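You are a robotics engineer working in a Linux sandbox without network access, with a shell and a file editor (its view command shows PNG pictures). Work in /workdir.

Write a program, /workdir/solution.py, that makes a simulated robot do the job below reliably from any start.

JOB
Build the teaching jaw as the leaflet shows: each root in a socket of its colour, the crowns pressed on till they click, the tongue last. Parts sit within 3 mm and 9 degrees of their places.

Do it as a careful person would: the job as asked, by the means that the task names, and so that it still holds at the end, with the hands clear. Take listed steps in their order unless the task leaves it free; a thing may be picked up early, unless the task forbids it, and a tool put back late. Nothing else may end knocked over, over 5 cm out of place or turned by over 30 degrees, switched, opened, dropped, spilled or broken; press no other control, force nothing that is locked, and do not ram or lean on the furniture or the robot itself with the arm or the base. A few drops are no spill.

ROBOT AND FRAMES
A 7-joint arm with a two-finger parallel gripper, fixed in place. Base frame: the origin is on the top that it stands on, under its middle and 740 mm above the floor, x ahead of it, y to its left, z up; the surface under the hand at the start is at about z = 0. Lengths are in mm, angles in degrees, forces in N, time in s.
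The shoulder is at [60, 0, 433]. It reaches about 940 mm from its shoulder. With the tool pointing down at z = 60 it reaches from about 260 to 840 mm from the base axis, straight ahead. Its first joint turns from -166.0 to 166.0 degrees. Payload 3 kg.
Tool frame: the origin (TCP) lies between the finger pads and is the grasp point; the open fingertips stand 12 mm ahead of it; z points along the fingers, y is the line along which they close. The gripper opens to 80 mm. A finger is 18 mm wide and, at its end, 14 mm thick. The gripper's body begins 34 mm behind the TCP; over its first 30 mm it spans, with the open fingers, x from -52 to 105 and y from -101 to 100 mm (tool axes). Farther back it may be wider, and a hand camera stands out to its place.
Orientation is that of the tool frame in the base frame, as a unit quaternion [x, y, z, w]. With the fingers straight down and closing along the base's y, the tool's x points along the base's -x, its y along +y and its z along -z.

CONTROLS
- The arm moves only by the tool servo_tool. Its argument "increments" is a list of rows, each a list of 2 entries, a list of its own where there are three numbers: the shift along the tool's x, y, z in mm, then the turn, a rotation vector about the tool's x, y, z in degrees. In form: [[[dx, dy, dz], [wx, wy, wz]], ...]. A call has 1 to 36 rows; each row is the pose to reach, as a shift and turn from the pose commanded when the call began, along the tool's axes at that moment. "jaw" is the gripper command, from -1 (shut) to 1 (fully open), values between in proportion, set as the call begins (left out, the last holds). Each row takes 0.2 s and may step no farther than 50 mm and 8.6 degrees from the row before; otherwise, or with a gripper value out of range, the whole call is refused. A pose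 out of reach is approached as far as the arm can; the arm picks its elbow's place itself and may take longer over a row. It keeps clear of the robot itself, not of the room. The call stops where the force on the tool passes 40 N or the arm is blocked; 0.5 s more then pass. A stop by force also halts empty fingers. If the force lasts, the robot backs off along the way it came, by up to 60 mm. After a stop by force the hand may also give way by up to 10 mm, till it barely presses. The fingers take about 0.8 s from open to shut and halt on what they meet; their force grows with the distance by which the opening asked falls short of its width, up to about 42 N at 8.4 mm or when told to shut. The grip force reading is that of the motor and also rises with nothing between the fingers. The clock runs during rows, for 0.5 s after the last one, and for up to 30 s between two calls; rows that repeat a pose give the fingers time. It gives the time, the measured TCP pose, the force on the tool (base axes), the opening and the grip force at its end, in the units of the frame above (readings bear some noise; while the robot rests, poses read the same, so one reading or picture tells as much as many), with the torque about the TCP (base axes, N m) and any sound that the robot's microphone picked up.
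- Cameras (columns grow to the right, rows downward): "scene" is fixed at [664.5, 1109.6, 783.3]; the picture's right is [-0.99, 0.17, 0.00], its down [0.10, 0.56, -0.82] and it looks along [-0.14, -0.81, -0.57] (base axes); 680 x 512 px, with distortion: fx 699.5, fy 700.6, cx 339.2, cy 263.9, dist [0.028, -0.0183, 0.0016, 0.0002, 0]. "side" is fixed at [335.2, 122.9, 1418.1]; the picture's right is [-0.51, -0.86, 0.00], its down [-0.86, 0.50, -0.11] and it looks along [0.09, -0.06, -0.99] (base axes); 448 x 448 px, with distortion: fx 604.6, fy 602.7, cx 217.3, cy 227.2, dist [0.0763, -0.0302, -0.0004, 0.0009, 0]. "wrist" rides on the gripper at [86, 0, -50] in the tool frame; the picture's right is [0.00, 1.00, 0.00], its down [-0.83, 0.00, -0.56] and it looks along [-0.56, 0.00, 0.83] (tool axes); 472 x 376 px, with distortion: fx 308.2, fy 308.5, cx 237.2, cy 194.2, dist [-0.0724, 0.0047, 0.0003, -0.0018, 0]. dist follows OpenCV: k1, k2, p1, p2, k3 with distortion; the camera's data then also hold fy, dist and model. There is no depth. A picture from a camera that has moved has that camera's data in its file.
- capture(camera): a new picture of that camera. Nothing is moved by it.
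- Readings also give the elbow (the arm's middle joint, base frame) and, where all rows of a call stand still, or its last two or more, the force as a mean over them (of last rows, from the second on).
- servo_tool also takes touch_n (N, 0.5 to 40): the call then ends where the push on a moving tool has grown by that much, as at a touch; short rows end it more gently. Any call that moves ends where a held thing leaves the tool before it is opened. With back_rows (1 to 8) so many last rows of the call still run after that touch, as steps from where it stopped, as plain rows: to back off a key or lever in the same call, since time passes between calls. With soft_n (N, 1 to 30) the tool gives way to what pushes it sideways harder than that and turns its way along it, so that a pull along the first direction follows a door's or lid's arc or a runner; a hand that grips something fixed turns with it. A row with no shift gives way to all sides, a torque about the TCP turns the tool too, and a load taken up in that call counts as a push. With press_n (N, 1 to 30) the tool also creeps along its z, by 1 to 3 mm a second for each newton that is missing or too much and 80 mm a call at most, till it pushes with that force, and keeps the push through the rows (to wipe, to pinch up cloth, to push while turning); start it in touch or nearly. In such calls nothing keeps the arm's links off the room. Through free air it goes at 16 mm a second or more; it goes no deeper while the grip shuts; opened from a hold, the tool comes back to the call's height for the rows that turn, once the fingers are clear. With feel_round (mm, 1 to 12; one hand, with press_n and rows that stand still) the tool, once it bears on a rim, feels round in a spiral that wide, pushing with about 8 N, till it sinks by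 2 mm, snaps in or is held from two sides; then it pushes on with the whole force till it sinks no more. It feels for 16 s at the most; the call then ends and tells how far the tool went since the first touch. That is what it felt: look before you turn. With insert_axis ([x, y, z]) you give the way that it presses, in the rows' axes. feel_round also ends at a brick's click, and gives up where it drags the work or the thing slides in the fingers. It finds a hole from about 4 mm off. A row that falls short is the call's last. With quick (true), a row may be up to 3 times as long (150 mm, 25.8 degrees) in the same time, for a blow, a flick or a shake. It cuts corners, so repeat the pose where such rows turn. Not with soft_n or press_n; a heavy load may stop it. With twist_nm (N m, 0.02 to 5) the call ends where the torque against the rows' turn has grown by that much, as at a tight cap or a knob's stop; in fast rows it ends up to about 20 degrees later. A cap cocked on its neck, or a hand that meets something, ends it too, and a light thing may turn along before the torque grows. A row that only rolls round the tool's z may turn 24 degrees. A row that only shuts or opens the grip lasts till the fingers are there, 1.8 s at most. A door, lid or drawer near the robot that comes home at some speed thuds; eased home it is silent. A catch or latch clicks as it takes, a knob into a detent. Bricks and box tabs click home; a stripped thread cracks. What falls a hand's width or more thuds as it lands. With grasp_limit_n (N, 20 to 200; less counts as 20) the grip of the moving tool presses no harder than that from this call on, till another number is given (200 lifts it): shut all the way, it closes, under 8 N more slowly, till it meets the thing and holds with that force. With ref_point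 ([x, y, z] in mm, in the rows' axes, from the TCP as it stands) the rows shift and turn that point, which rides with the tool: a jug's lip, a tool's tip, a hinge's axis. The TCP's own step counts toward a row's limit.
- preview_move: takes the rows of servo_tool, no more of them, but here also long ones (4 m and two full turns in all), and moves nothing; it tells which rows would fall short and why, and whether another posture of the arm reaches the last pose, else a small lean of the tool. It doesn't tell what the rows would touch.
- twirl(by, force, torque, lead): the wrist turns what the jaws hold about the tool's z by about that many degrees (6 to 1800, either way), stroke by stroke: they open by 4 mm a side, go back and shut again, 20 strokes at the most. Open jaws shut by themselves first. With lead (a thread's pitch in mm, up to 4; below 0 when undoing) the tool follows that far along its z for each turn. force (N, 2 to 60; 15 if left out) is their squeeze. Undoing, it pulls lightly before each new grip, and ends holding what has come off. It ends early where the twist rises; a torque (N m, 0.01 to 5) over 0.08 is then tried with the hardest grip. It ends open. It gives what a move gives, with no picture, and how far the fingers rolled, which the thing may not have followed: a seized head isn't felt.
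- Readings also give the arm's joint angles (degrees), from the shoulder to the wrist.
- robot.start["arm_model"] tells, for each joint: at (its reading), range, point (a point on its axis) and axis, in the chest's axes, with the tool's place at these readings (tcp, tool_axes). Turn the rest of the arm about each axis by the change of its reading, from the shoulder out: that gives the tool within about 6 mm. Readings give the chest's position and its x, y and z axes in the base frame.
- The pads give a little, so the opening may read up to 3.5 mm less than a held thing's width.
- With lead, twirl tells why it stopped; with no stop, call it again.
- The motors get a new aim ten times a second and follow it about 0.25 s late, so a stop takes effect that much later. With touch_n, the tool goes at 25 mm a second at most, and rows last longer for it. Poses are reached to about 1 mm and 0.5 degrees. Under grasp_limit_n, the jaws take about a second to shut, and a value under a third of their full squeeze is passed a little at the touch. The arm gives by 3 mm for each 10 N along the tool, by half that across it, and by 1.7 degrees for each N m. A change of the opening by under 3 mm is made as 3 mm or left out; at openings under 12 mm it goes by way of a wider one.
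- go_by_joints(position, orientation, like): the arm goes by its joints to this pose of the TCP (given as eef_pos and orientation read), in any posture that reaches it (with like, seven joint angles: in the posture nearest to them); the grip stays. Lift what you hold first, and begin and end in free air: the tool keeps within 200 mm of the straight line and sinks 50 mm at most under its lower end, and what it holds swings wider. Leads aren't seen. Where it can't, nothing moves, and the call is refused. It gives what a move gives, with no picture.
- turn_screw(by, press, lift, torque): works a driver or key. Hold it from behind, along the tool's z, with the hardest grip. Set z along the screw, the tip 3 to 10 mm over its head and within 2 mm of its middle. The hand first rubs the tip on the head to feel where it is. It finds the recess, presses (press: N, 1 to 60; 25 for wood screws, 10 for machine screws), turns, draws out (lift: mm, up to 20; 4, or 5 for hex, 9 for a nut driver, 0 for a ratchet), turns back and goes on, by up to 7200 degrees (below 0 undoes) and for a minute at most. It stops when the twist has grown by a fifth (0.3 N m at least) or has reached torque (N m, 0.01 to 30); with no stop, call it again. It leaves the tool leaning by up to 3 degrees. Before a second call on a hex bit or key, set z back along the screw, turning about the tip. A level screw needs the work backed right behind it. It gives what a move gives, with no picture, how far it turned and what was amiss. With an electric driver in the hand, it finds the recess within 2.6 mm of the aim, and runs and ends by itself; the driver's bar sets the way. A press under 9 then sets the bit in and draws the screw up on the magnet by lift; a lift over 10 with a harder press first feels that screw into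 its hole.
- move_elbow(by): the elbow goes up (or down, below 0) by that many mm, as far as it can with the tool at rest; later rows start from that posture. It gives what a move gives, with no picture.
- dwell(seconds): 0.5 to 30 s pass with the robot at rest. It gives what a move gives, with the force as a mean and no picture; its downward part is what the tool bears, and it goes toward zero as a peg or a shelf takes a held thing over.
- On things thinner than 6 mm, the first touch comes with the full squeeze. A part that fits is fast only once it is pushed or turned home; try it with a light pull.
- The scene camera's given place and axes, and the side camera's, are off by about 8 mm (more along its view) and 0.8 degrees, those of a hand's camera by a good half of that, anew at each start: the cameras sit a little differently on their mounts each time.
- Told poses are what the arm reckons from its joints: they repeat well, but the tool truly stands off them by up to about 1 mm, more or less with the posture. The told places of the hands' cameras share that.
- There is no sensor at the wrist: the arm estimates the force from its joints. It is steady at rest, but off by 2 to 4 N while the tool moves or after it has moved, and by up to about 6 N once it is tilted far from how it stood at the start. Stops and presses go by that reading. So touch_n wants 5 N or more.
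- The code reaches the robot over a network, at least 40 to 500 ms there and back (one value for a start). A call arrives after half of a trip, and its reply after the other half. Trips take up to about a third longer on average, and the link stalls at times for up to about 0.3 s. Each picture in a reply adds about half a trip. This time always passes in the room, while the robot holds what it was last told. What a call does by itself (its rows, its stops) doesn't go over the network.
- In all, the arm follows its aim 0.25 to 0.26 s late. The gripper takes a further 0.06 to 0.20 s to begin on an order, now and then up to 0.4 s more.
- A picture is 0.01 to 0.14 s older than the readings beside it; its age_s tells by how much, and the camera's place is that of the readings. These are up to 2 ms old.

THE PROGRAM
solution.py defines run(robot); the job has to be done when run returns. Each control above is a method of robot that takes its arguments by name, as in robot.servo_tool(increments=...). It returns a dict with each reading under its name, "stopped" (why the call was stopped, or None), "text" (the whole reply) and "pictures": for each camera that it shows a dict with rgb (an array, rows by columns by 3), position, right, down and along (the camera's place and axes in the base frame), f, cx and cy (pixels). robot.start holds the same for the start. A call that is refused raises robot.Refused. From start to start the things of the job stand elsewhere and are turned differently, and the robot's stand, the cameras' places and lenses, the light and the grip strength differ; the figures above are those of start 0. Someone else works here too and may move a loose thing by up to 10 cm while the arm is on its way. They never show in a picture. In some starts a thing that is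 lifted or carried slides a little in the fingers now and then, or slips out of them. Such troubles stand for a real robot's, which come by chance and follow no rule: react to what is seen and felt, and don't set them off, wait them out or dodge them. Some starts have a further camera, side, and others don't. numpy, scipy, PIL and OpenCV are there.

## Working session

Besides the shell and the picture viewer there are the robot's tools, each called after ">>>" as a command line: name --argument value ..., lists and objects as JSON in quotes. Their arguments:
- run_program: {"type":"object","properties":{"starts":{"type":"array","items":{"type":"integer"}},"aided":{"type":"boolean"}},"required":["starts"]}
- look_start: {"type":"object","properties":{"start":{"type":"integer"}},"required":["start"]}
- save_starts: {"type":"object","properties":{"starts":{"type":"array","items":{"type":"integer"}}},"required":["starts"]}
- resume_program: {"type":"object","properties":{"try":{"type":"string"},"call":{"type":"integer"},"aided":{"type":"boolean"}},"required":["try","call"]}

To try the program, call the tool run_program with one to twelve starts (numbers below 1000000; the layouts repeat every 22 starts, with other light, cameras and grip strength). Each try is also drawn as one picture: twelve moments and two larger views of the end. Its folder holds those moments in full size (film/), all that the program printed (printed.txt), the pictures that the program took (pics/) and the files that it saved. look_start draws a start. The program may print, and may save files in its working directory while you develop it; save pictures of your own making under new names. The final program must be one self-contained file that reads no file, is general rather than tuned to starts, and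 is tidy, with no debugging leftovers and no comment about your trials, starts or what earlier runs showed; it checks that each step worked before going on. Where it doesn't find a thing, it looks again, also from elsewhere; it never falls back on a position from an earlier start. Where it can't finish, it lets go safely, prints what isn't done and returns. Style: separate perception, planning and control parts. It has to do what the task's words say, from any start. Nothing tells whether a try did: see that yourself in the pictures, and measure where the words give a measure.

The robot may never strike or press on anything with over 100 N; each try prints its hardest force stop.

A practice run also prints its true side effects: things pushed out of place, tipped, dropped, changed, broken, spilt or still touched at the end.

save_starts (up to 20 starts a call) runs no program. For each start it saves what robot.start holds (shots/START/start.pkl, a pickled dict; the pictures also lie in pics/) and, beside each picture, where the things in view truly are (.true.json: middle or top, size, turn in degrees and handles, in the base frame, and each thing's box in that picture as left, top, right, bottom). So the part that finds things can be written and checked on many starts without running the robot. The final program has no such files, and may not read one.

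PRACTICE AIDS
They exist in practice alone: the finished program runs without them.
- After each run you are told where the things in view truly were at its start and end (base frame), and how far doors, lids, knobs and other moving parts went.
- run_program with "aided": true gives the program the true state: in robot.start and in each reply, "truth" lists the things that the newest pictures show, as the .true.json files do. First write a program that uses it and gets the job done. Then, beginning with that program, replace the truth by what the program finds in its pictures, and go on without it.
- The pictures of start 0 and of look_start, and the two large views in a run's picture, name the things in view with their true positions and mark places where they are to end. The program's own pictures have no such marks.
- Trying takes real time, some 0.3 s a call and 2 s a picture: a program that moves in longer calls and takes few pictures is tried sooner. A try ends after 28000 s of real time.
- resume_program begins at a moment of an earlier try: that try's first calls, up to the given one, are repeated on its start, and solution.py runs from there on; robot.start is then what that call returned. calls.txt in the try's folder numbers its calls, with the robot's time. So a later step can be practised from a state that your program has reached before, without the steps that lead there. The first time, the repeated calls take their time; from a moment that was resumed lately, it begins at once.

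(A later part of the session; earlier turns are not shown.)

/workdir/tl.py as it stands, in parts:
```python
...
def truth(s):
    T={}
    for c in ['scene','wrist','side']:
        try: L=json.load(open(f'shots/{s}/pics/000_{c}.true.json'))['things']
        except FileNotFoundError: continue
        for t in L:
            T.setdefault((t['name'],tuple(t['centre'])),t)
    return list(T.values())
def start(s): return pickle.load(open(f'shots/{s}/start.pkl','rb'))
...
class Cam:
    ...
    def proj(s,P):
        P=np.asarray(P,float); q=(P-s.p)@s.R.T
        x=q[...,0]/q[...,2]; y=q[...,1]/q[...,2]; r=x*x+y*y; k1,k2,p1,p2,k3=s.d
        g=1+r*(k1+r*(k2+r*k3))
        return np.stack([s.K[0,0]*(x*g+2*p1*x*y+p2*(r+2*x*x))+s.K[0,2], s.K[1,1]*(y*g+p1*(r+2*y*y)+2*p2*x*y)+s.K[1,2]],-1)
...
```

>>> run_program --starts '[0]' --aided true

```text
start 0: the program ran to its end; ended at 39 s after 30 calls; force stops 0; side effects: none; picture: runs/003_start0/film.png
truly, at the start (base frame, mm): teaching jaw middle [424.0, 60.0, 22.0], turned -134.0 degrees; model incisor middle [314.0, -40.0, 25.0], turned 94.0 degrees; model incisor middle [360.0, -338.0, 25.0], turned 36.0 degrees; model canine middle [476.0, 341.0, 27.0], turned -19.0 degrees; model premolar middle [663.0, 98.0, 25.0], turned -106.0 degrees; model premolar middle [279.0, 224.0, 25.0], turned 128.0 degrees; model molar stump middle [555.0, 426.0, 20.0], turned 6.0 degrees; model molar middle [398.0, -149.0, 24.0], turned 131.0 degrees; model wisdom tooth middle [308.0, 270.0, 23.0], turned -69.0 degrees; model incisor middle [249.0, -204.0, 25.0], turned -38.0 degrees; model incisor middle [257.0, -112.0, 29.0], turned 135.0 degrees; model canine middle [332.0, -110.0, 31.0], turned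 -135.0 degrees; model premolar middle [770.0, 141.0, 25.0], turned -143.0 degrees; model premolar stump middle [234.0, 135.0, 20.0], turned -180.0 degrees; model molar middle [588.0, 139.0, 28.0], turned 43.0 degrees; model implant middle [590.0, 306.0, 20.0], turned 26.0 degrees
truly, at the end (base frame, mm): teaching jaw middle [424.0, 60.0, 22.0], turned -134.0 degrees; model incisor middle [314.0, -40.0, 25.0], turned 94.0 degrees; model incisor middle [360.0, -338.0, 25.0], turned 36.0 degrees; model canine middle [476.0, 341.0, 27.0], turned -19.0 degrees; model premolar middle [663.0, 98.0, 25.0], turned -106.0 degrees; model premolar middle [279.0, 224.0, 25.0], turned 128.0 degrees; model molar stump middle [555.0, 426.0, 20.0], turned 6.0 degrees; model molar middle [398.0, -149.0, 24.0], turned 131.0 degrees; model wisdom tooth middle [308.0, 270.0, 23.0], turned -69.0 degrees; model incisor middle [249.0, -204.0, 25.0], turned -38.0 degrees; model incisor middle [257.0, -112.0, 29.0], turned 135.0 degrees; model canine middle [332.0, -110.0, 31.0], turned -135.0 degrees; model premolar middle [770.0, 141.0, 25.0], turned -143.0 degrees; model premolar stump middle [234.0, 135.0, 20.0], turned -180.0 degrees; model molar middle [588.0, 139.0, 28.0], turned 43.0 degrees; model implant middle [590.0, 306.0, 20.0], turned 26.0 degrees
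xt', 'clock', 'eef_pos', 'orientation', 'ft_force', 'ft_torque', 'finger_gap', 'grasp_force', 'joint angles', 'elbow', "joints allow a turn about the tool's z of", 'chest position', 'chest axes', 'truth', 'pictures'])
move [655.3 -22.7 295.7] -> [656.1, -22.0, 294.5] aerr 0.23 None F [-0.5, 0.1, -0.1] gap 80.1 J [-5.4, 13.9, 4.1, 126.5, -34.6, 27.3, 70.6] t 4.3 []
move [586.1 -95.8 295.7] -> [585.5, -95.6, 295.8] aerr 0.23 None F [2.5, -0.8, -0.4] gap 80.1 J [-11.3, 4.8, 0.2, 140.2, -35.0, 19.7, 63.3] t 6.3 []
move [ 517.  -168.9  295.7] -> [516.6, -168.7, 295.9] aerr 0.22 None F [1.4, 1.6, -2.5] gap 80.1 J [-17.4, -2.0, -5.6, 150.3, -35.5, 13.3, 53.4] t 8.3 []
move [ 447.8 -242.   295.7] -> [448.5, -242.4, 296.0] aerr 0.22 None F [1.2, -0.1, 0.0] gap 80.1 J [-21.6, -6.3, -14.5, 156.9, -29.9, 8.4, 35.5] t 10.3 []
move [ 6.290e+02 -3.000e-01  2.321e+02] -> [629.0, 0.7, 232.4] aerr 0.27 None F [-0.7, 0.2, -1.9] gap 80.1 J [-3.9, 18.4, 3.2, 130.4, -47.2, 21.0, 84.7] t 13.1 []
move [560.1 -73.3 232.1] -> [559.2, -73.3, 232.2] aerr 0.44 None F [1.4, 0.1, -1.9] gap 80.1 J [-8.9, 10.8, -2.8, 142.8, -53.5, 13.1, 82.6] t 15.1 []
move [ 491.2 -146.3  232.1] -> [491.2, -146.0, 231.5] aerr 0.24 None F [1.9, 2.6, -1.6] gap 80.1 J [-14.6, 5.9, -11.4, 151.0, -65.6, 5.5, 82.0] t 17.1 []
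move [ 422.3 -219.3  232.1] -> [422.3, -220.4, 233.3] aerr 0.4 None F [0.0, -0.6, -0.7] gap 80.1 J [-22.4, 3.6, -20.6, 154.7, -78.2, -1.1, 78.6] t 19.1 []
move [595.8  28.7 182.2] -> [595.6, 29.0, 181.5] aerr 0.33 None F [0.6, 2.0, -1.2] gap 80.1 J [0.3, 22.3, 0.7, 132.9, -60.2, 17.2, 100.5] t 22.6 []
move [527.1 -44.2 182.2] -> [526.6, -43.8, 182.4] aerr 0.28 None F [0.6, 0.1, -1.0] gap 80.1 J [-2.1, 15.9, -8.5, 143.6, -75.6, 9.7, 107.1] t 25.4 []
move [ 458.4 -117.1  182.2] -> [459.6, -117.0, 183.0] aerr 0.36 None F [0.8, -0.1, -0.5] gap 80.1 J [-28.4, 11.9, 3.5, 148.6, -103.0, 7.4, 119.7] t 27.6 []
move [ 389.7 -189.9  182.2] -> [389.3, -189.5, 181.8] aerr 0.15 None F [0.6, 0.5, -1.8] gap 80.1 J [-75.2, 12.1, 33.6, 151.9, -120.7, 7.6, 119.3] t 29.7 []
move [430  60 250] -> [429.2, 59.6, 250.4] aerr 0.46 None F [1.5, -0.7, -2.5] gap 80.1 J [-20.3, -10.1, 31.9, 160.7, 10.8, 28.2, 46.4] t 33.6 []
move [454.4  29.6 270.3] -> [454.9, 30.2, 270.1] aerr 0.45 None F [0.4, -0.6, -3.1] gap 80.1 J [-24.6, 4.9, 20.0, 138.3, 22.0, 66.1, 26.8] t 36.3 []
move [433.1  50.9 205.2] -> [432.4, 50.9, 205.4] aerr 0.33 None F [1.8, -0.5, -1.0] gap 80.1 J [-20.5, 6.5, 22.2, 148.9, 22.2, 44.2, 28.3] t 38.1 []
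```

```bash
cd /workdir; ls -R runs/003_start0 | head -60; head -30 runs/003_start0/printed.txt | cut -c1-400; head -8 runs/003_start0/calls.txt | cut -c1-300
```

```text
runs/003_start0:
calls.txt
film
film.png
pics
printed.txt
shots.pkl
solution.py

runs/003_start0/film:
00_0s.png
01_6s.png
02_6s.png
03_13s.png
04_13s.png
05_19s.png
06_19s.png
07_25s.png
08_25s.png
09_34s.png
10_34s.png
11_39s.png

runs/003_start0/pics:
000_scene.json
000_scene.png
000_side.json
000_side.png
000_wrist.json
000_wrist.png
003_wrist.json
003_wrist.png
006_wrist.json
006_wrist.png
008_wrist.json
008_wrist.png
010_wrist.json
010_wrist.png
013_wrist.json
013_wrist.png
015_wrist.json
015_wrist.png
017_wrist.json
017_wrist.png
020_wrist.json
020_wrist.png
022_wrist.json
022_wrist.png
025_wrist.json
025_wrist.png
027_wrist.json
027_wrist.png
029_wrist.json
029_wrist.png
033_wrist.json
033_wrist.png
035_wrist.json
035_wrist.png
/workdir/runs/003_start0 ['.link', 'solution.py', 'printed.txt', 'pics']
move [450  60 350] -> [449.5, 60.3, 350.4] aerr 0.31 None F [-1.0, 0.6, -0.7] gap 80.1 J [1.1, -20.4, 7.9, 153.1, 3.5, 47.0, 51.3] t 2.1 []
clock: 2.1
eef_pos: [449.5, 60.3, 350.4]
orientation: [0.384, 0.923, -0.001, 0.002]
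ft_force: [-1.0, 0.6, -0.7]
ft_torque: [-0.09, -0.2, -0.14]
finger_gap: 80.1
grasp_force: 0.0
joint angles: [1.1, -20.4, 7.9, 153.1, 3.5, 47.0, 51.3]
elbow: [26.0, 10.9, 757.9]
joints allow a turn about the tool's z of: [110.0, -310.0]
chest position: [-0.0, -0.1, 432.9]
chest axes: [[1.0, 0.0, 0.0], [0.0, 1.0, 0.0], [0.0, 0.0, 1.0]]
dict_keys(['stopped', 'text', 'clock', 'eef_pos', 'orientation', 'ft_force', 'ft_torque', 'finger_gap', 'grasp_force', 'joint angles', 'elbow', "joints allow a turn about the tool's z of", 'chest position', 'chest axes', 'truth', 'pictures'])
move [655.3 -22.7 295.7] -> [656.1, -22.0, 294.5] aerr 0.23 None F [-0.5, 0.1, -0.1] gap 80.1 J [-5.4, 13.9, 4.1, 126.5, -34.6, 27.3, 70.6] t 4.3 []
move [586.1 -95.8 295.7] -> [585.5, -95.6, 295.8] aerr 0.23 None F [2.5, -0.8, -0.4] gap 80.1 J [-11.3, 4.8, 0.2, 140.2, -35.0, 19.7, 63.3] t 6.3 []
move [ 517.  -168.9  295.7] -> [516.6, -168.7, 295.9] aerr 0.22 None F [1.4, 1.6, -2.5] gap 80.1 J [-17.4, -2.0, -5.6, 150.3, -35.5, 13.3, 53.4] t 8.3 []
move [ 447.8 -242.   295.7] -> [448.5, -242.4, 296.0] aerr 0.22 None F [1.2, -0.1, 0.0] gap 80.1 J [-21.6, -6.3, -14.5, 156.9, -29.9, 8.4, 35.5] t 10.3 []
move [ 6.290e+02 -3.000e-01  2.321e+02] -> [629.0, 0.7, 232.4] aerr 0.27 None F [-0.7, 0.2, -1.9] gap 80.1 J [-3.9, 18.4, 3.2, 130.4, -47.2, 21.0, 84.7] t 13.1 []
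move [560.1 -73.3 232.1] -> [559.2, -73.3, 232.2] aerr 0.44 None F [1.4, 0.1, -1.9] gap 80.1 J [-8.9, 10.8, -2.8, 142.8, -53.5, 13.1, 82.6] t 15.1 []
move [ 491.2 -146.3  232.1] -> [491.2, -146.0, 231.5] aerr 0.24 None F [1.9, 2.6, -1.6] gap 80.1 J [-14.6, 5.9, -11.4, 151.0, -65.6, 5.5, 82.0] t 17.1 []
move [ 422.3 -219.3  232.1] -> [422.3, -220.4, 233.3] aerr 0.4 None F [0.0, -0.6, -0.7] gap 80.1 J [-22.4, 3.6, -20.6, 154.7, -78.2, -1.1, 78.6] t 19.1 []
move [595.8  28.7 182.2] -> [595.6, 29.0, 181.5] aerr 0.33 None F [0.6, 2.0, -1.2] gap 80.1 J [0.3, 22.3, 0.7, 132.9, -60.2, 17.2, 100.5] t 22.6 []
move [527.1 -44.2 182.2] -> [526.6, -43.8, 182.4] aerr 0.28 None F [0.6, 0.1, -1.0] gap 80.1 J [-2.1, 15.9, -8.5, 143.6, -75.6, 9.7, 107.1] t 25.4 []
move [ 458.4 -117.1  182.2] -> [459.6, -117.0, 183.0] aerr 0.36 None F [0.8, -0.1, -0.5] gap 80.1 J [-28.4, 11.9, 3.5, 148.6, -103.0, 7.4, 119.7] t 27.6 []
move [ 389.7 -189.9  182.2] -> [389.3, -189.5, 181.8] aerr 0.15 None F [0.6, 0.5, -1.8] gap 80.1 J [-75.2, 12.1, 33.6, 151.9, -120.7, 7.6, 119.3] t 29.7 []
move [430  60 250] -> [429.2, 59.6, 250.4] aerr 0.46 None F [1.5, -0.7, -2.5] gap 80.1 J [-20.3, -10.1, 31.9, 160.7, 10.8, 28.2, 46.4] t 33.6 []
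move [454.4  29.6 270.3] -> [454.9, 30.2, 270.1] aerr 0.45 None F [0.4, -0.6, -3.1] gap 80.1 J [-24.6, 4.9, 20.0, 138.3, 22.0, 66.1, 26.8] t 36.3 []
move [433.1  50.9 205.2] -> [432.4, 50.9, 205.4] aerr 0.33 None F [1.8, -0.5, -1.0] gap 80.1 J [-20.5, 6.5, 22.2, 148.9, 22.2, 44.2, 28.3] t 38.1 []
1 2.1 s servo_tool
2 4.3 s servo_tool
3 4.5 s capture
4 6.3 s servo_tool
5 6.6 s capture
6 8.3 s servo_tool
7 8.6 s capture
8 10.3 s servo_tool
```

```bash
cd /workdir; python3 -c "
from tl import *
S=pickle.load(open('runs/003_start0/shots.pkl','rb'))
ims=[cv2.resize(s['pic']['rgb'][::-1,::-1,::-1],None,fx=2,fy=2,interpolation=cv2.INTER_CUBIC)[100:,100:-100] for s in S]
cv2.imwrite('v/a.png',np.vstack([np.hstack(ims[0:2]),np.hstack(ims[2:4])]))
cv2.imwrite('v/b.png',np.vstack([np.hstack(ims[4:6]),np.hstack(ims[6:8])]))
cv2.imwrite('v/c.png',np.vstack([np.hstack(ims[8:10]),np.hstack(ims[10:12])]))
cv2.imwrite('v/d.png',cv2.resize(S[-1]['pic']['rgb'][:,:,::-1],None,fx=3,fy=3,interpolation=cv2.INTER_CUBIC))
for s in S: print(np.round(s['R'].T@(s['pic']['position']-s['pos']),2), np.round(s['R'].T@s['pic']['along'],4),[ (t['name'],t['centre']) for t in s['truth']][-1:], len(s['truth']))
"
```

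```text
[ 86.07   0.34 -49.54] [-0.5629 -0.0017  0.8266] [('model implant', [590.0, 306.0, 20.0])] 16
[ 85.73   0.9  -49.95] [-0.5629 -0.0019  0.8264] [('model implant', [590.0, 306.0, 20.0])] 16
[ 86.06   0.68 -49.64] [-5.639e-01 -4.000e-04  8.259e-01] [('model implant', [590.0, 306.0, 20.0])] 16
[ 85.89   0.67 -49.68] [-5.642e-01 -1.000e-04  8.257e-01] [('model implant', [590.0, 306.0, 20.0])] 16
[ 86.13   0.62 -49.88] [-0.563  -0.0019  0.8264] [('model implant', [590.0, 306.0, 20.0])] 16
[ 85.81   0.41 -49.67] [-0.5629  0.001   0.8265] [('model implant', [590.0, 306.0, 20.0])] 16
[ 85.82   0.82 -49.94] [-0.5634 -0.001   0.8262] [('model implant', [590.0, 306.0, 20.0])] 16
[ 86.25   0.91 -49.8 ] [-0.5628 -0.0016  0.8265] [('model implant', [590.0, 306.0, 20.0])] 16
[ 86.02   0.59 -50.04] [-5.623e-01 -8.000e-04  8.269e-01] [('model implant', [590.0, 306.0, 20.0])] 16
[ 85.63   0.76 -49.63] [-5.631e-01 -2.000e-04  8.265e-01] [('model implant', [590.0, 306.0, 20.0])] 16
[ 85.99   0.17 -49.61] [-0.563  -0.      0.8264] [('model implant', [590.0, 306.0, 20.0])] 16
[ 85.9    0.75 -49.83] [-0.5633 -0.0012  0.8262] [('model implant', [590.0, 306.0, 20.0])] 16
[ 85.36   0.12 -50.06] [-5.638e-01  8.000e-04  8.259e-01] [('model implant', [590.0, 306.0, 20.0])] 16
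[ 85.82   0.54 -50.16] [-5.645e-01 -5.000e-04  8.254e-01] [('model implant', [590.0, 306.0, 20.0])] 16
```

View /workdir/v/a.png

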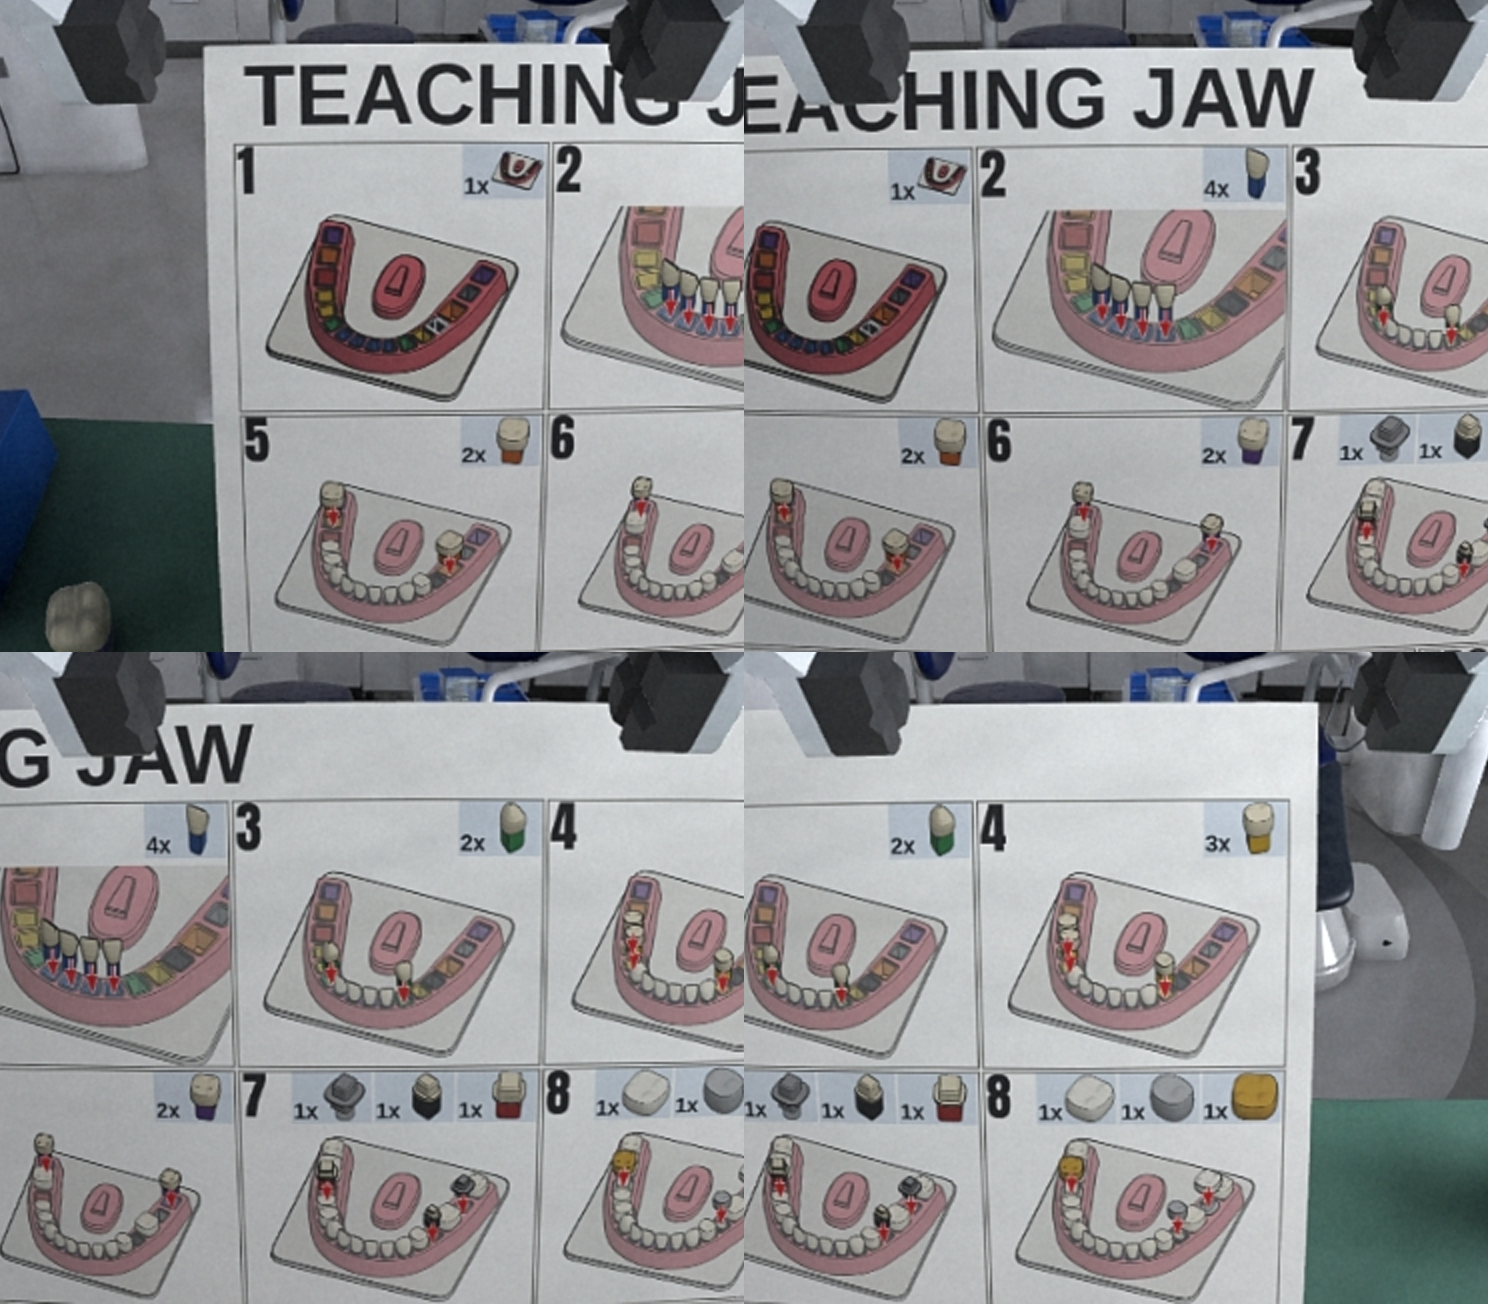

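View /workdir/v/b.png

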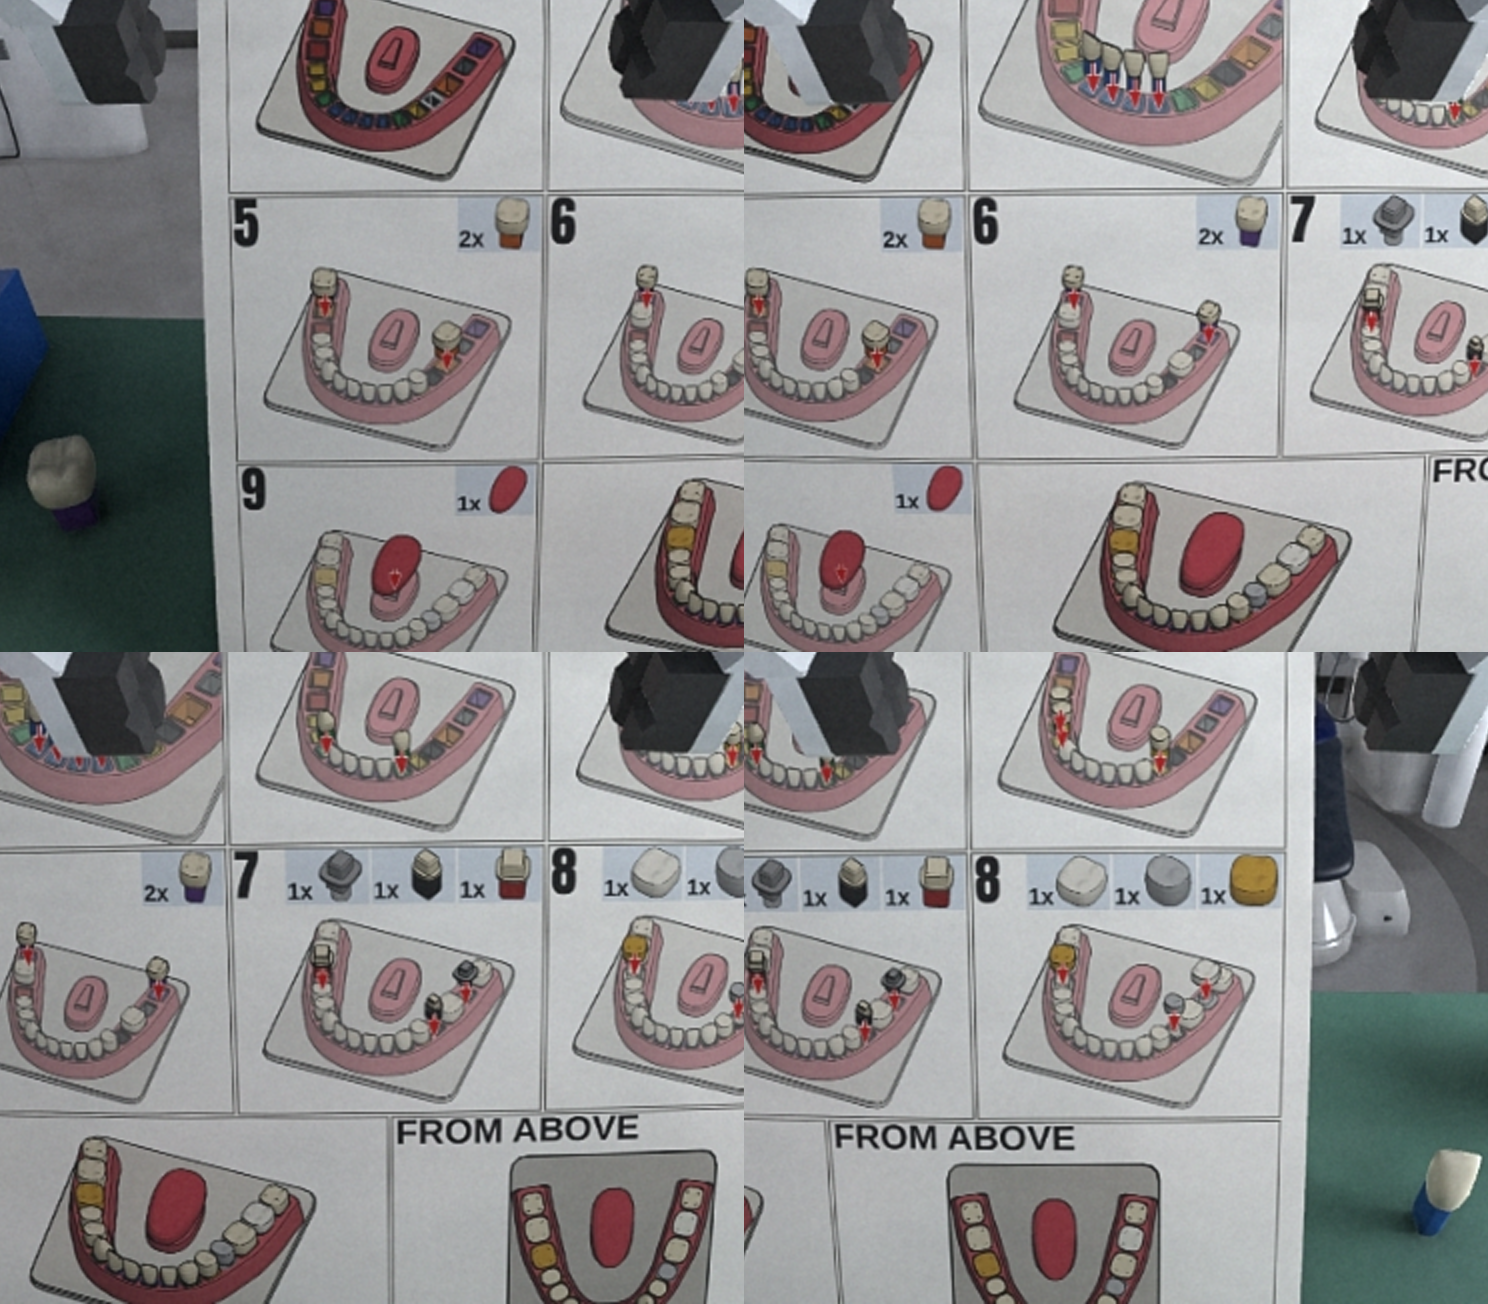

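View /workdir/v/c.png

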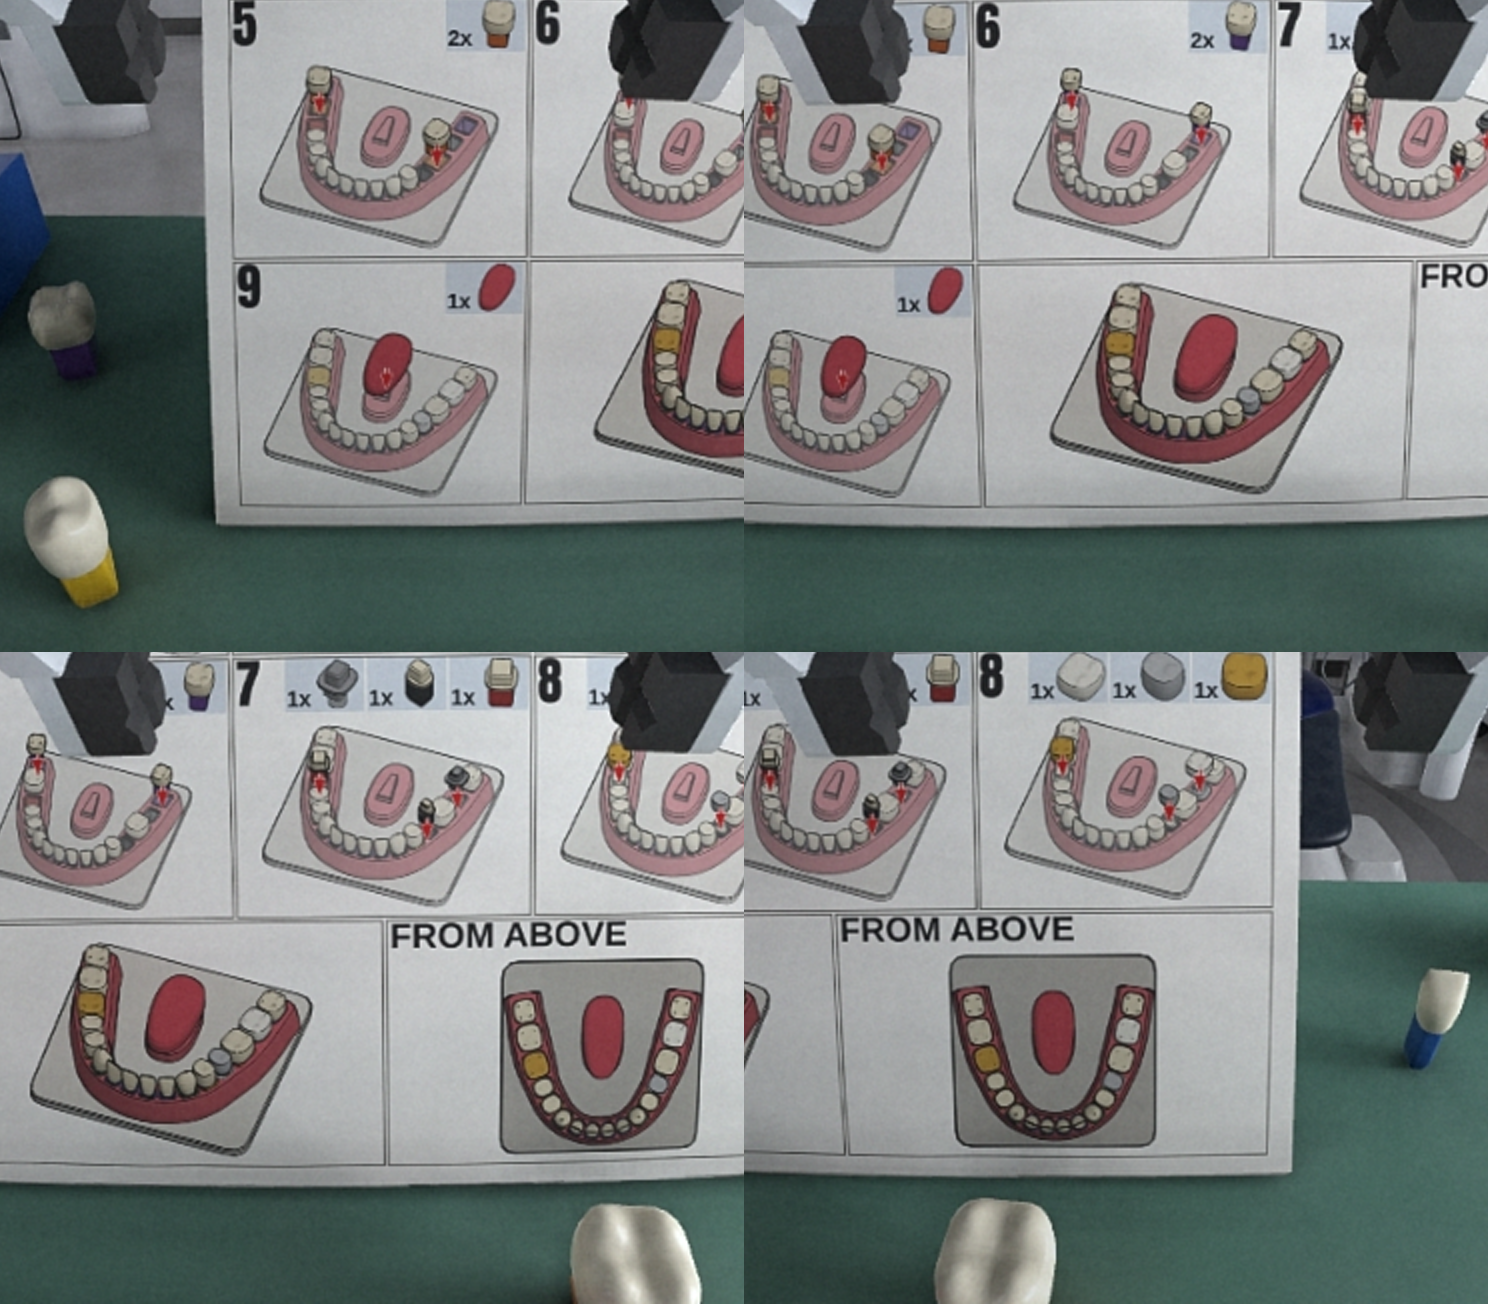

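View /workdir/v/d.png

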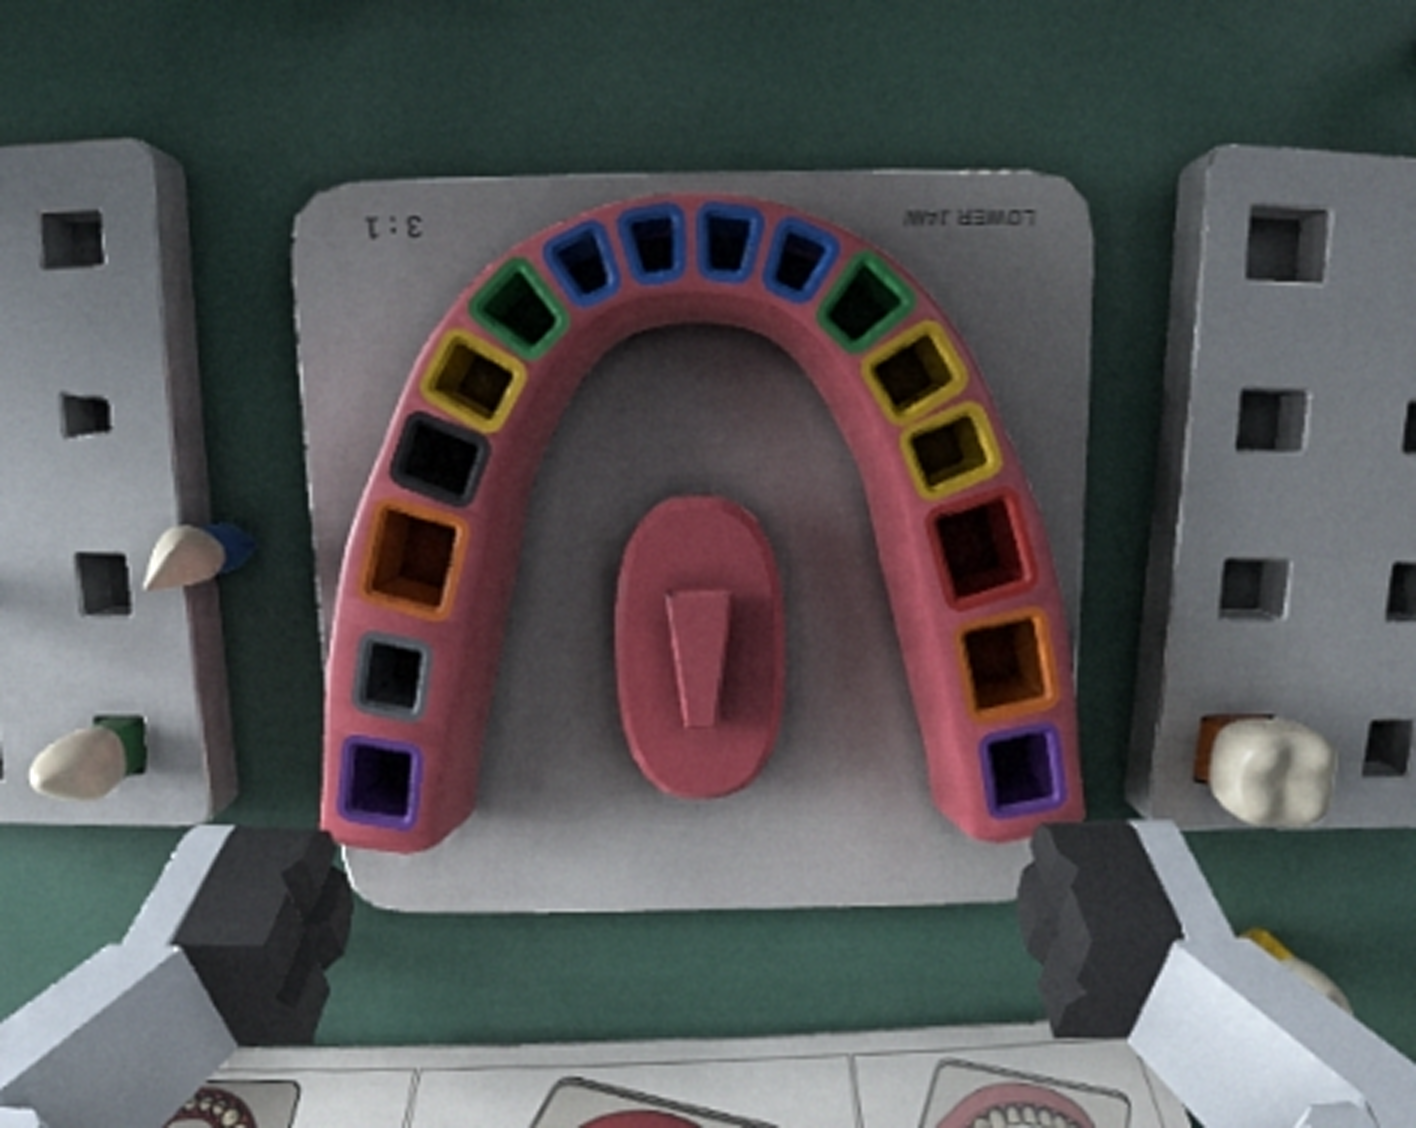

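```bash
cd /workdir
python3 -c "
from tl import *
ims=[]
for s in range(22):
    d=start(s); print(s,d['chest position'],d['chest axes'][0],d['joint angles'],d['arm_model']['point'][0])
    if s in (0,1,4,8,15,16,19,21):
        c=Cam(d['pictures']['scene'])
        X,Y=np.meshgrid(np.arange(-300,400,1.5),np.arange(400,-400,-1.5))
        uv=c.proj(np.stack([X,Y,X*0+d['chest position'][2]-333],-1)).astype(np.float32)
        im=cv2.remap(c.rgb,uv[...,0],uv[...,1],cv2.INTER_LINEAR)[:,:,::-1].copy()
        for g in range(-300,400,100):
            cv2.line(im,(int((g+300)/1.5),0),(int((g+300)/1.5),600),(0,255,255) if g else (0,0,255),1)
            cv2.line(im,(0,int((400-g)/1.5)),(600,int((400-g)/1.5)),(0,255,255) if g else (0,0,255),1)
        cv2.putText(im,str(s),(10,30),0,1,(0,255,255),2)
        ims.append(im)
cv2.imwrite('v/a.png',np.vstack([np.hstack(ims[:4]),np.hstack(ims[4:])]))
"
```

```text
0 [-0.0, -0.1, 432.9] [1.0, 0.0002, 0.0] [6.1, -8.7, 2.4, 150.1, 0.6, 38.7, 8.0] [60.0, 0.0, 0.0]
1 [-0.1, -0.0, 433.1] [1.0, 0.0002, 0.0] [15.8, -18.3, -43.1, 146.2, -16.6, 48.6, -14.7] [60.0, 0.0, 0.0]
2 [0.1, -0.0, 433.1] [1.0, 0.0002, 0.0] [73.5, -4.9, 13.8, 150.3, 2.1, 34.5, 85.5] [60.0, 0.0, 0.0]
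3 [0.1, 0.0, 433.0] [1.0, 0.0002, 0.0] [6.7, -10.7, 2.4, 149.4, 0.7, 41.3, 8.6] [60.0, 0.0, 0.0]
4 [0.0, -0.0, 433.0] [1.0, 0.0, 0.0] [39.3, -3.1, -42.7, 151.4, -4.1, 30.9, 0.2] [60.0, 0.0, 0.0]
5 [-0.1, 0.1, 432.9] [1.0, 0.0002, 0.0] [63.7, 0.2, 0.3, 135.2, 0.0, 44.6, 64.1] [60.0, 0.0, 0.0]
6 [0.1, -0.1, 432.9] [1.0, 0.0, 0.0] [41.0, -6.3, -52.9, 151.0, -9.3, 33.2, -4.0] [60.0, 0.0, 0.0]
7 [0.1, -0.1, 433.0] [1.0, 0.0002, 0.0] [56.9, -8.1, 1.8, 148.8, 0.3, 39.3, 58.3] [60.0, 0.0, 0.0]
8 [-0.1, -0.0, 433.1] [1.0, 0.0002, 0.0] [70.3, -18.2, 1.4, 156.6, 0.8, 41.6, 71.1] [60.0, 0.0, 0.0]
9 [-0.1, 0.1, 432.9] [1.0, 0.0002, 0.0] [21.1, -4.6, 3.2, 150.2, 0.4, 34.4, 23.9] [60.0, 0.0, 0.0]
10 [-0.1, 0.0, 433.1] [1.0, 0.0, 0.0] [48.6, 3.0, 0.3, 144.4, 0.0, 32.6, 49.1] [60.0, 0.0, 0.0]
11 [0.0, 0.0, 433.0] [1.0, 0.0002, 0.0] [64.7, -1.3, 1.4, 149.6, 0.0, 31.7, 66.0] [60.0, 0.0, 0.0]
12 [-0.0, -0.0, 432.9] [1.0, 0.0, 0.0] [42.1, 5.0, 0.8, 136.9, -0.1, 38.1, 43.0] [60.0, 0.0, 0.0]
13 [0.1, -0.1, 433.2] [1.0, 0.0002, 0.0] [42.5, 0.9, 0.5, 133.4, 0.0, 45.8, 42.9] [60.0, 0.0, 0.0]
14 [-0.1, 0.0, 433.0] [1.0, 0.0002, 0.0] [45.0, -9.1, 1.9, 146.0, 0.4, 43.2, 46.5] [60.0, 0.0, 0.0]
15 [0.0, -0.2, 432.9] [1.0, 0.0002, 0.0] [-6.6, -17.2, -0.2, 150.9, -0.2, 46.3, -6.8] [60.0, 0.0, 0.0]
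16 [0.1, -0.1, 433.1] [1.0, -0.0002, 0.0] [63.1, -9.4, 1.0, 151.3, 0.3, 38.1, 63.8] [60.0, 0.0, 0.0]
17 [0.1, 0.1, 433.0] [1.0, 0.0, 0.0] [-20.7, 9.8, 8.2, 137.3, -2.5, 33.1, -10.7] [60.0, 0.0, 0.0]
18 [0.1, 0.0, 432.9] [1.0, 0.0002, 0.0] [0.7, -10.2, 1.4, 149.7, 0.4, 40.5, 1.8] [60.0, 0.0, 0.0]
19 [-0.1, 0.2, 432.9] [1.0, 0.0002, 0.0] [0.6, -13.3, 0.8, 148.4, 0.3, 44.8, 1.1] [60.0, 0.0, 0.0]
20 [0.1, -0.0, 433.1] [1.0, 0.0, 0.0] [62.7, -5.2, 3.3, 145.5, 0.5, 39.7, 65.6] [60.0, 0.0, 0.0]
21 [0.0, -0.0, 433.1] [1.0, 0.0002, 0.0] [0.0, -13.7, -7.4, 148.1, -2.4, 45.5, -5.5] [60.0, 0.0, 0.0]
```

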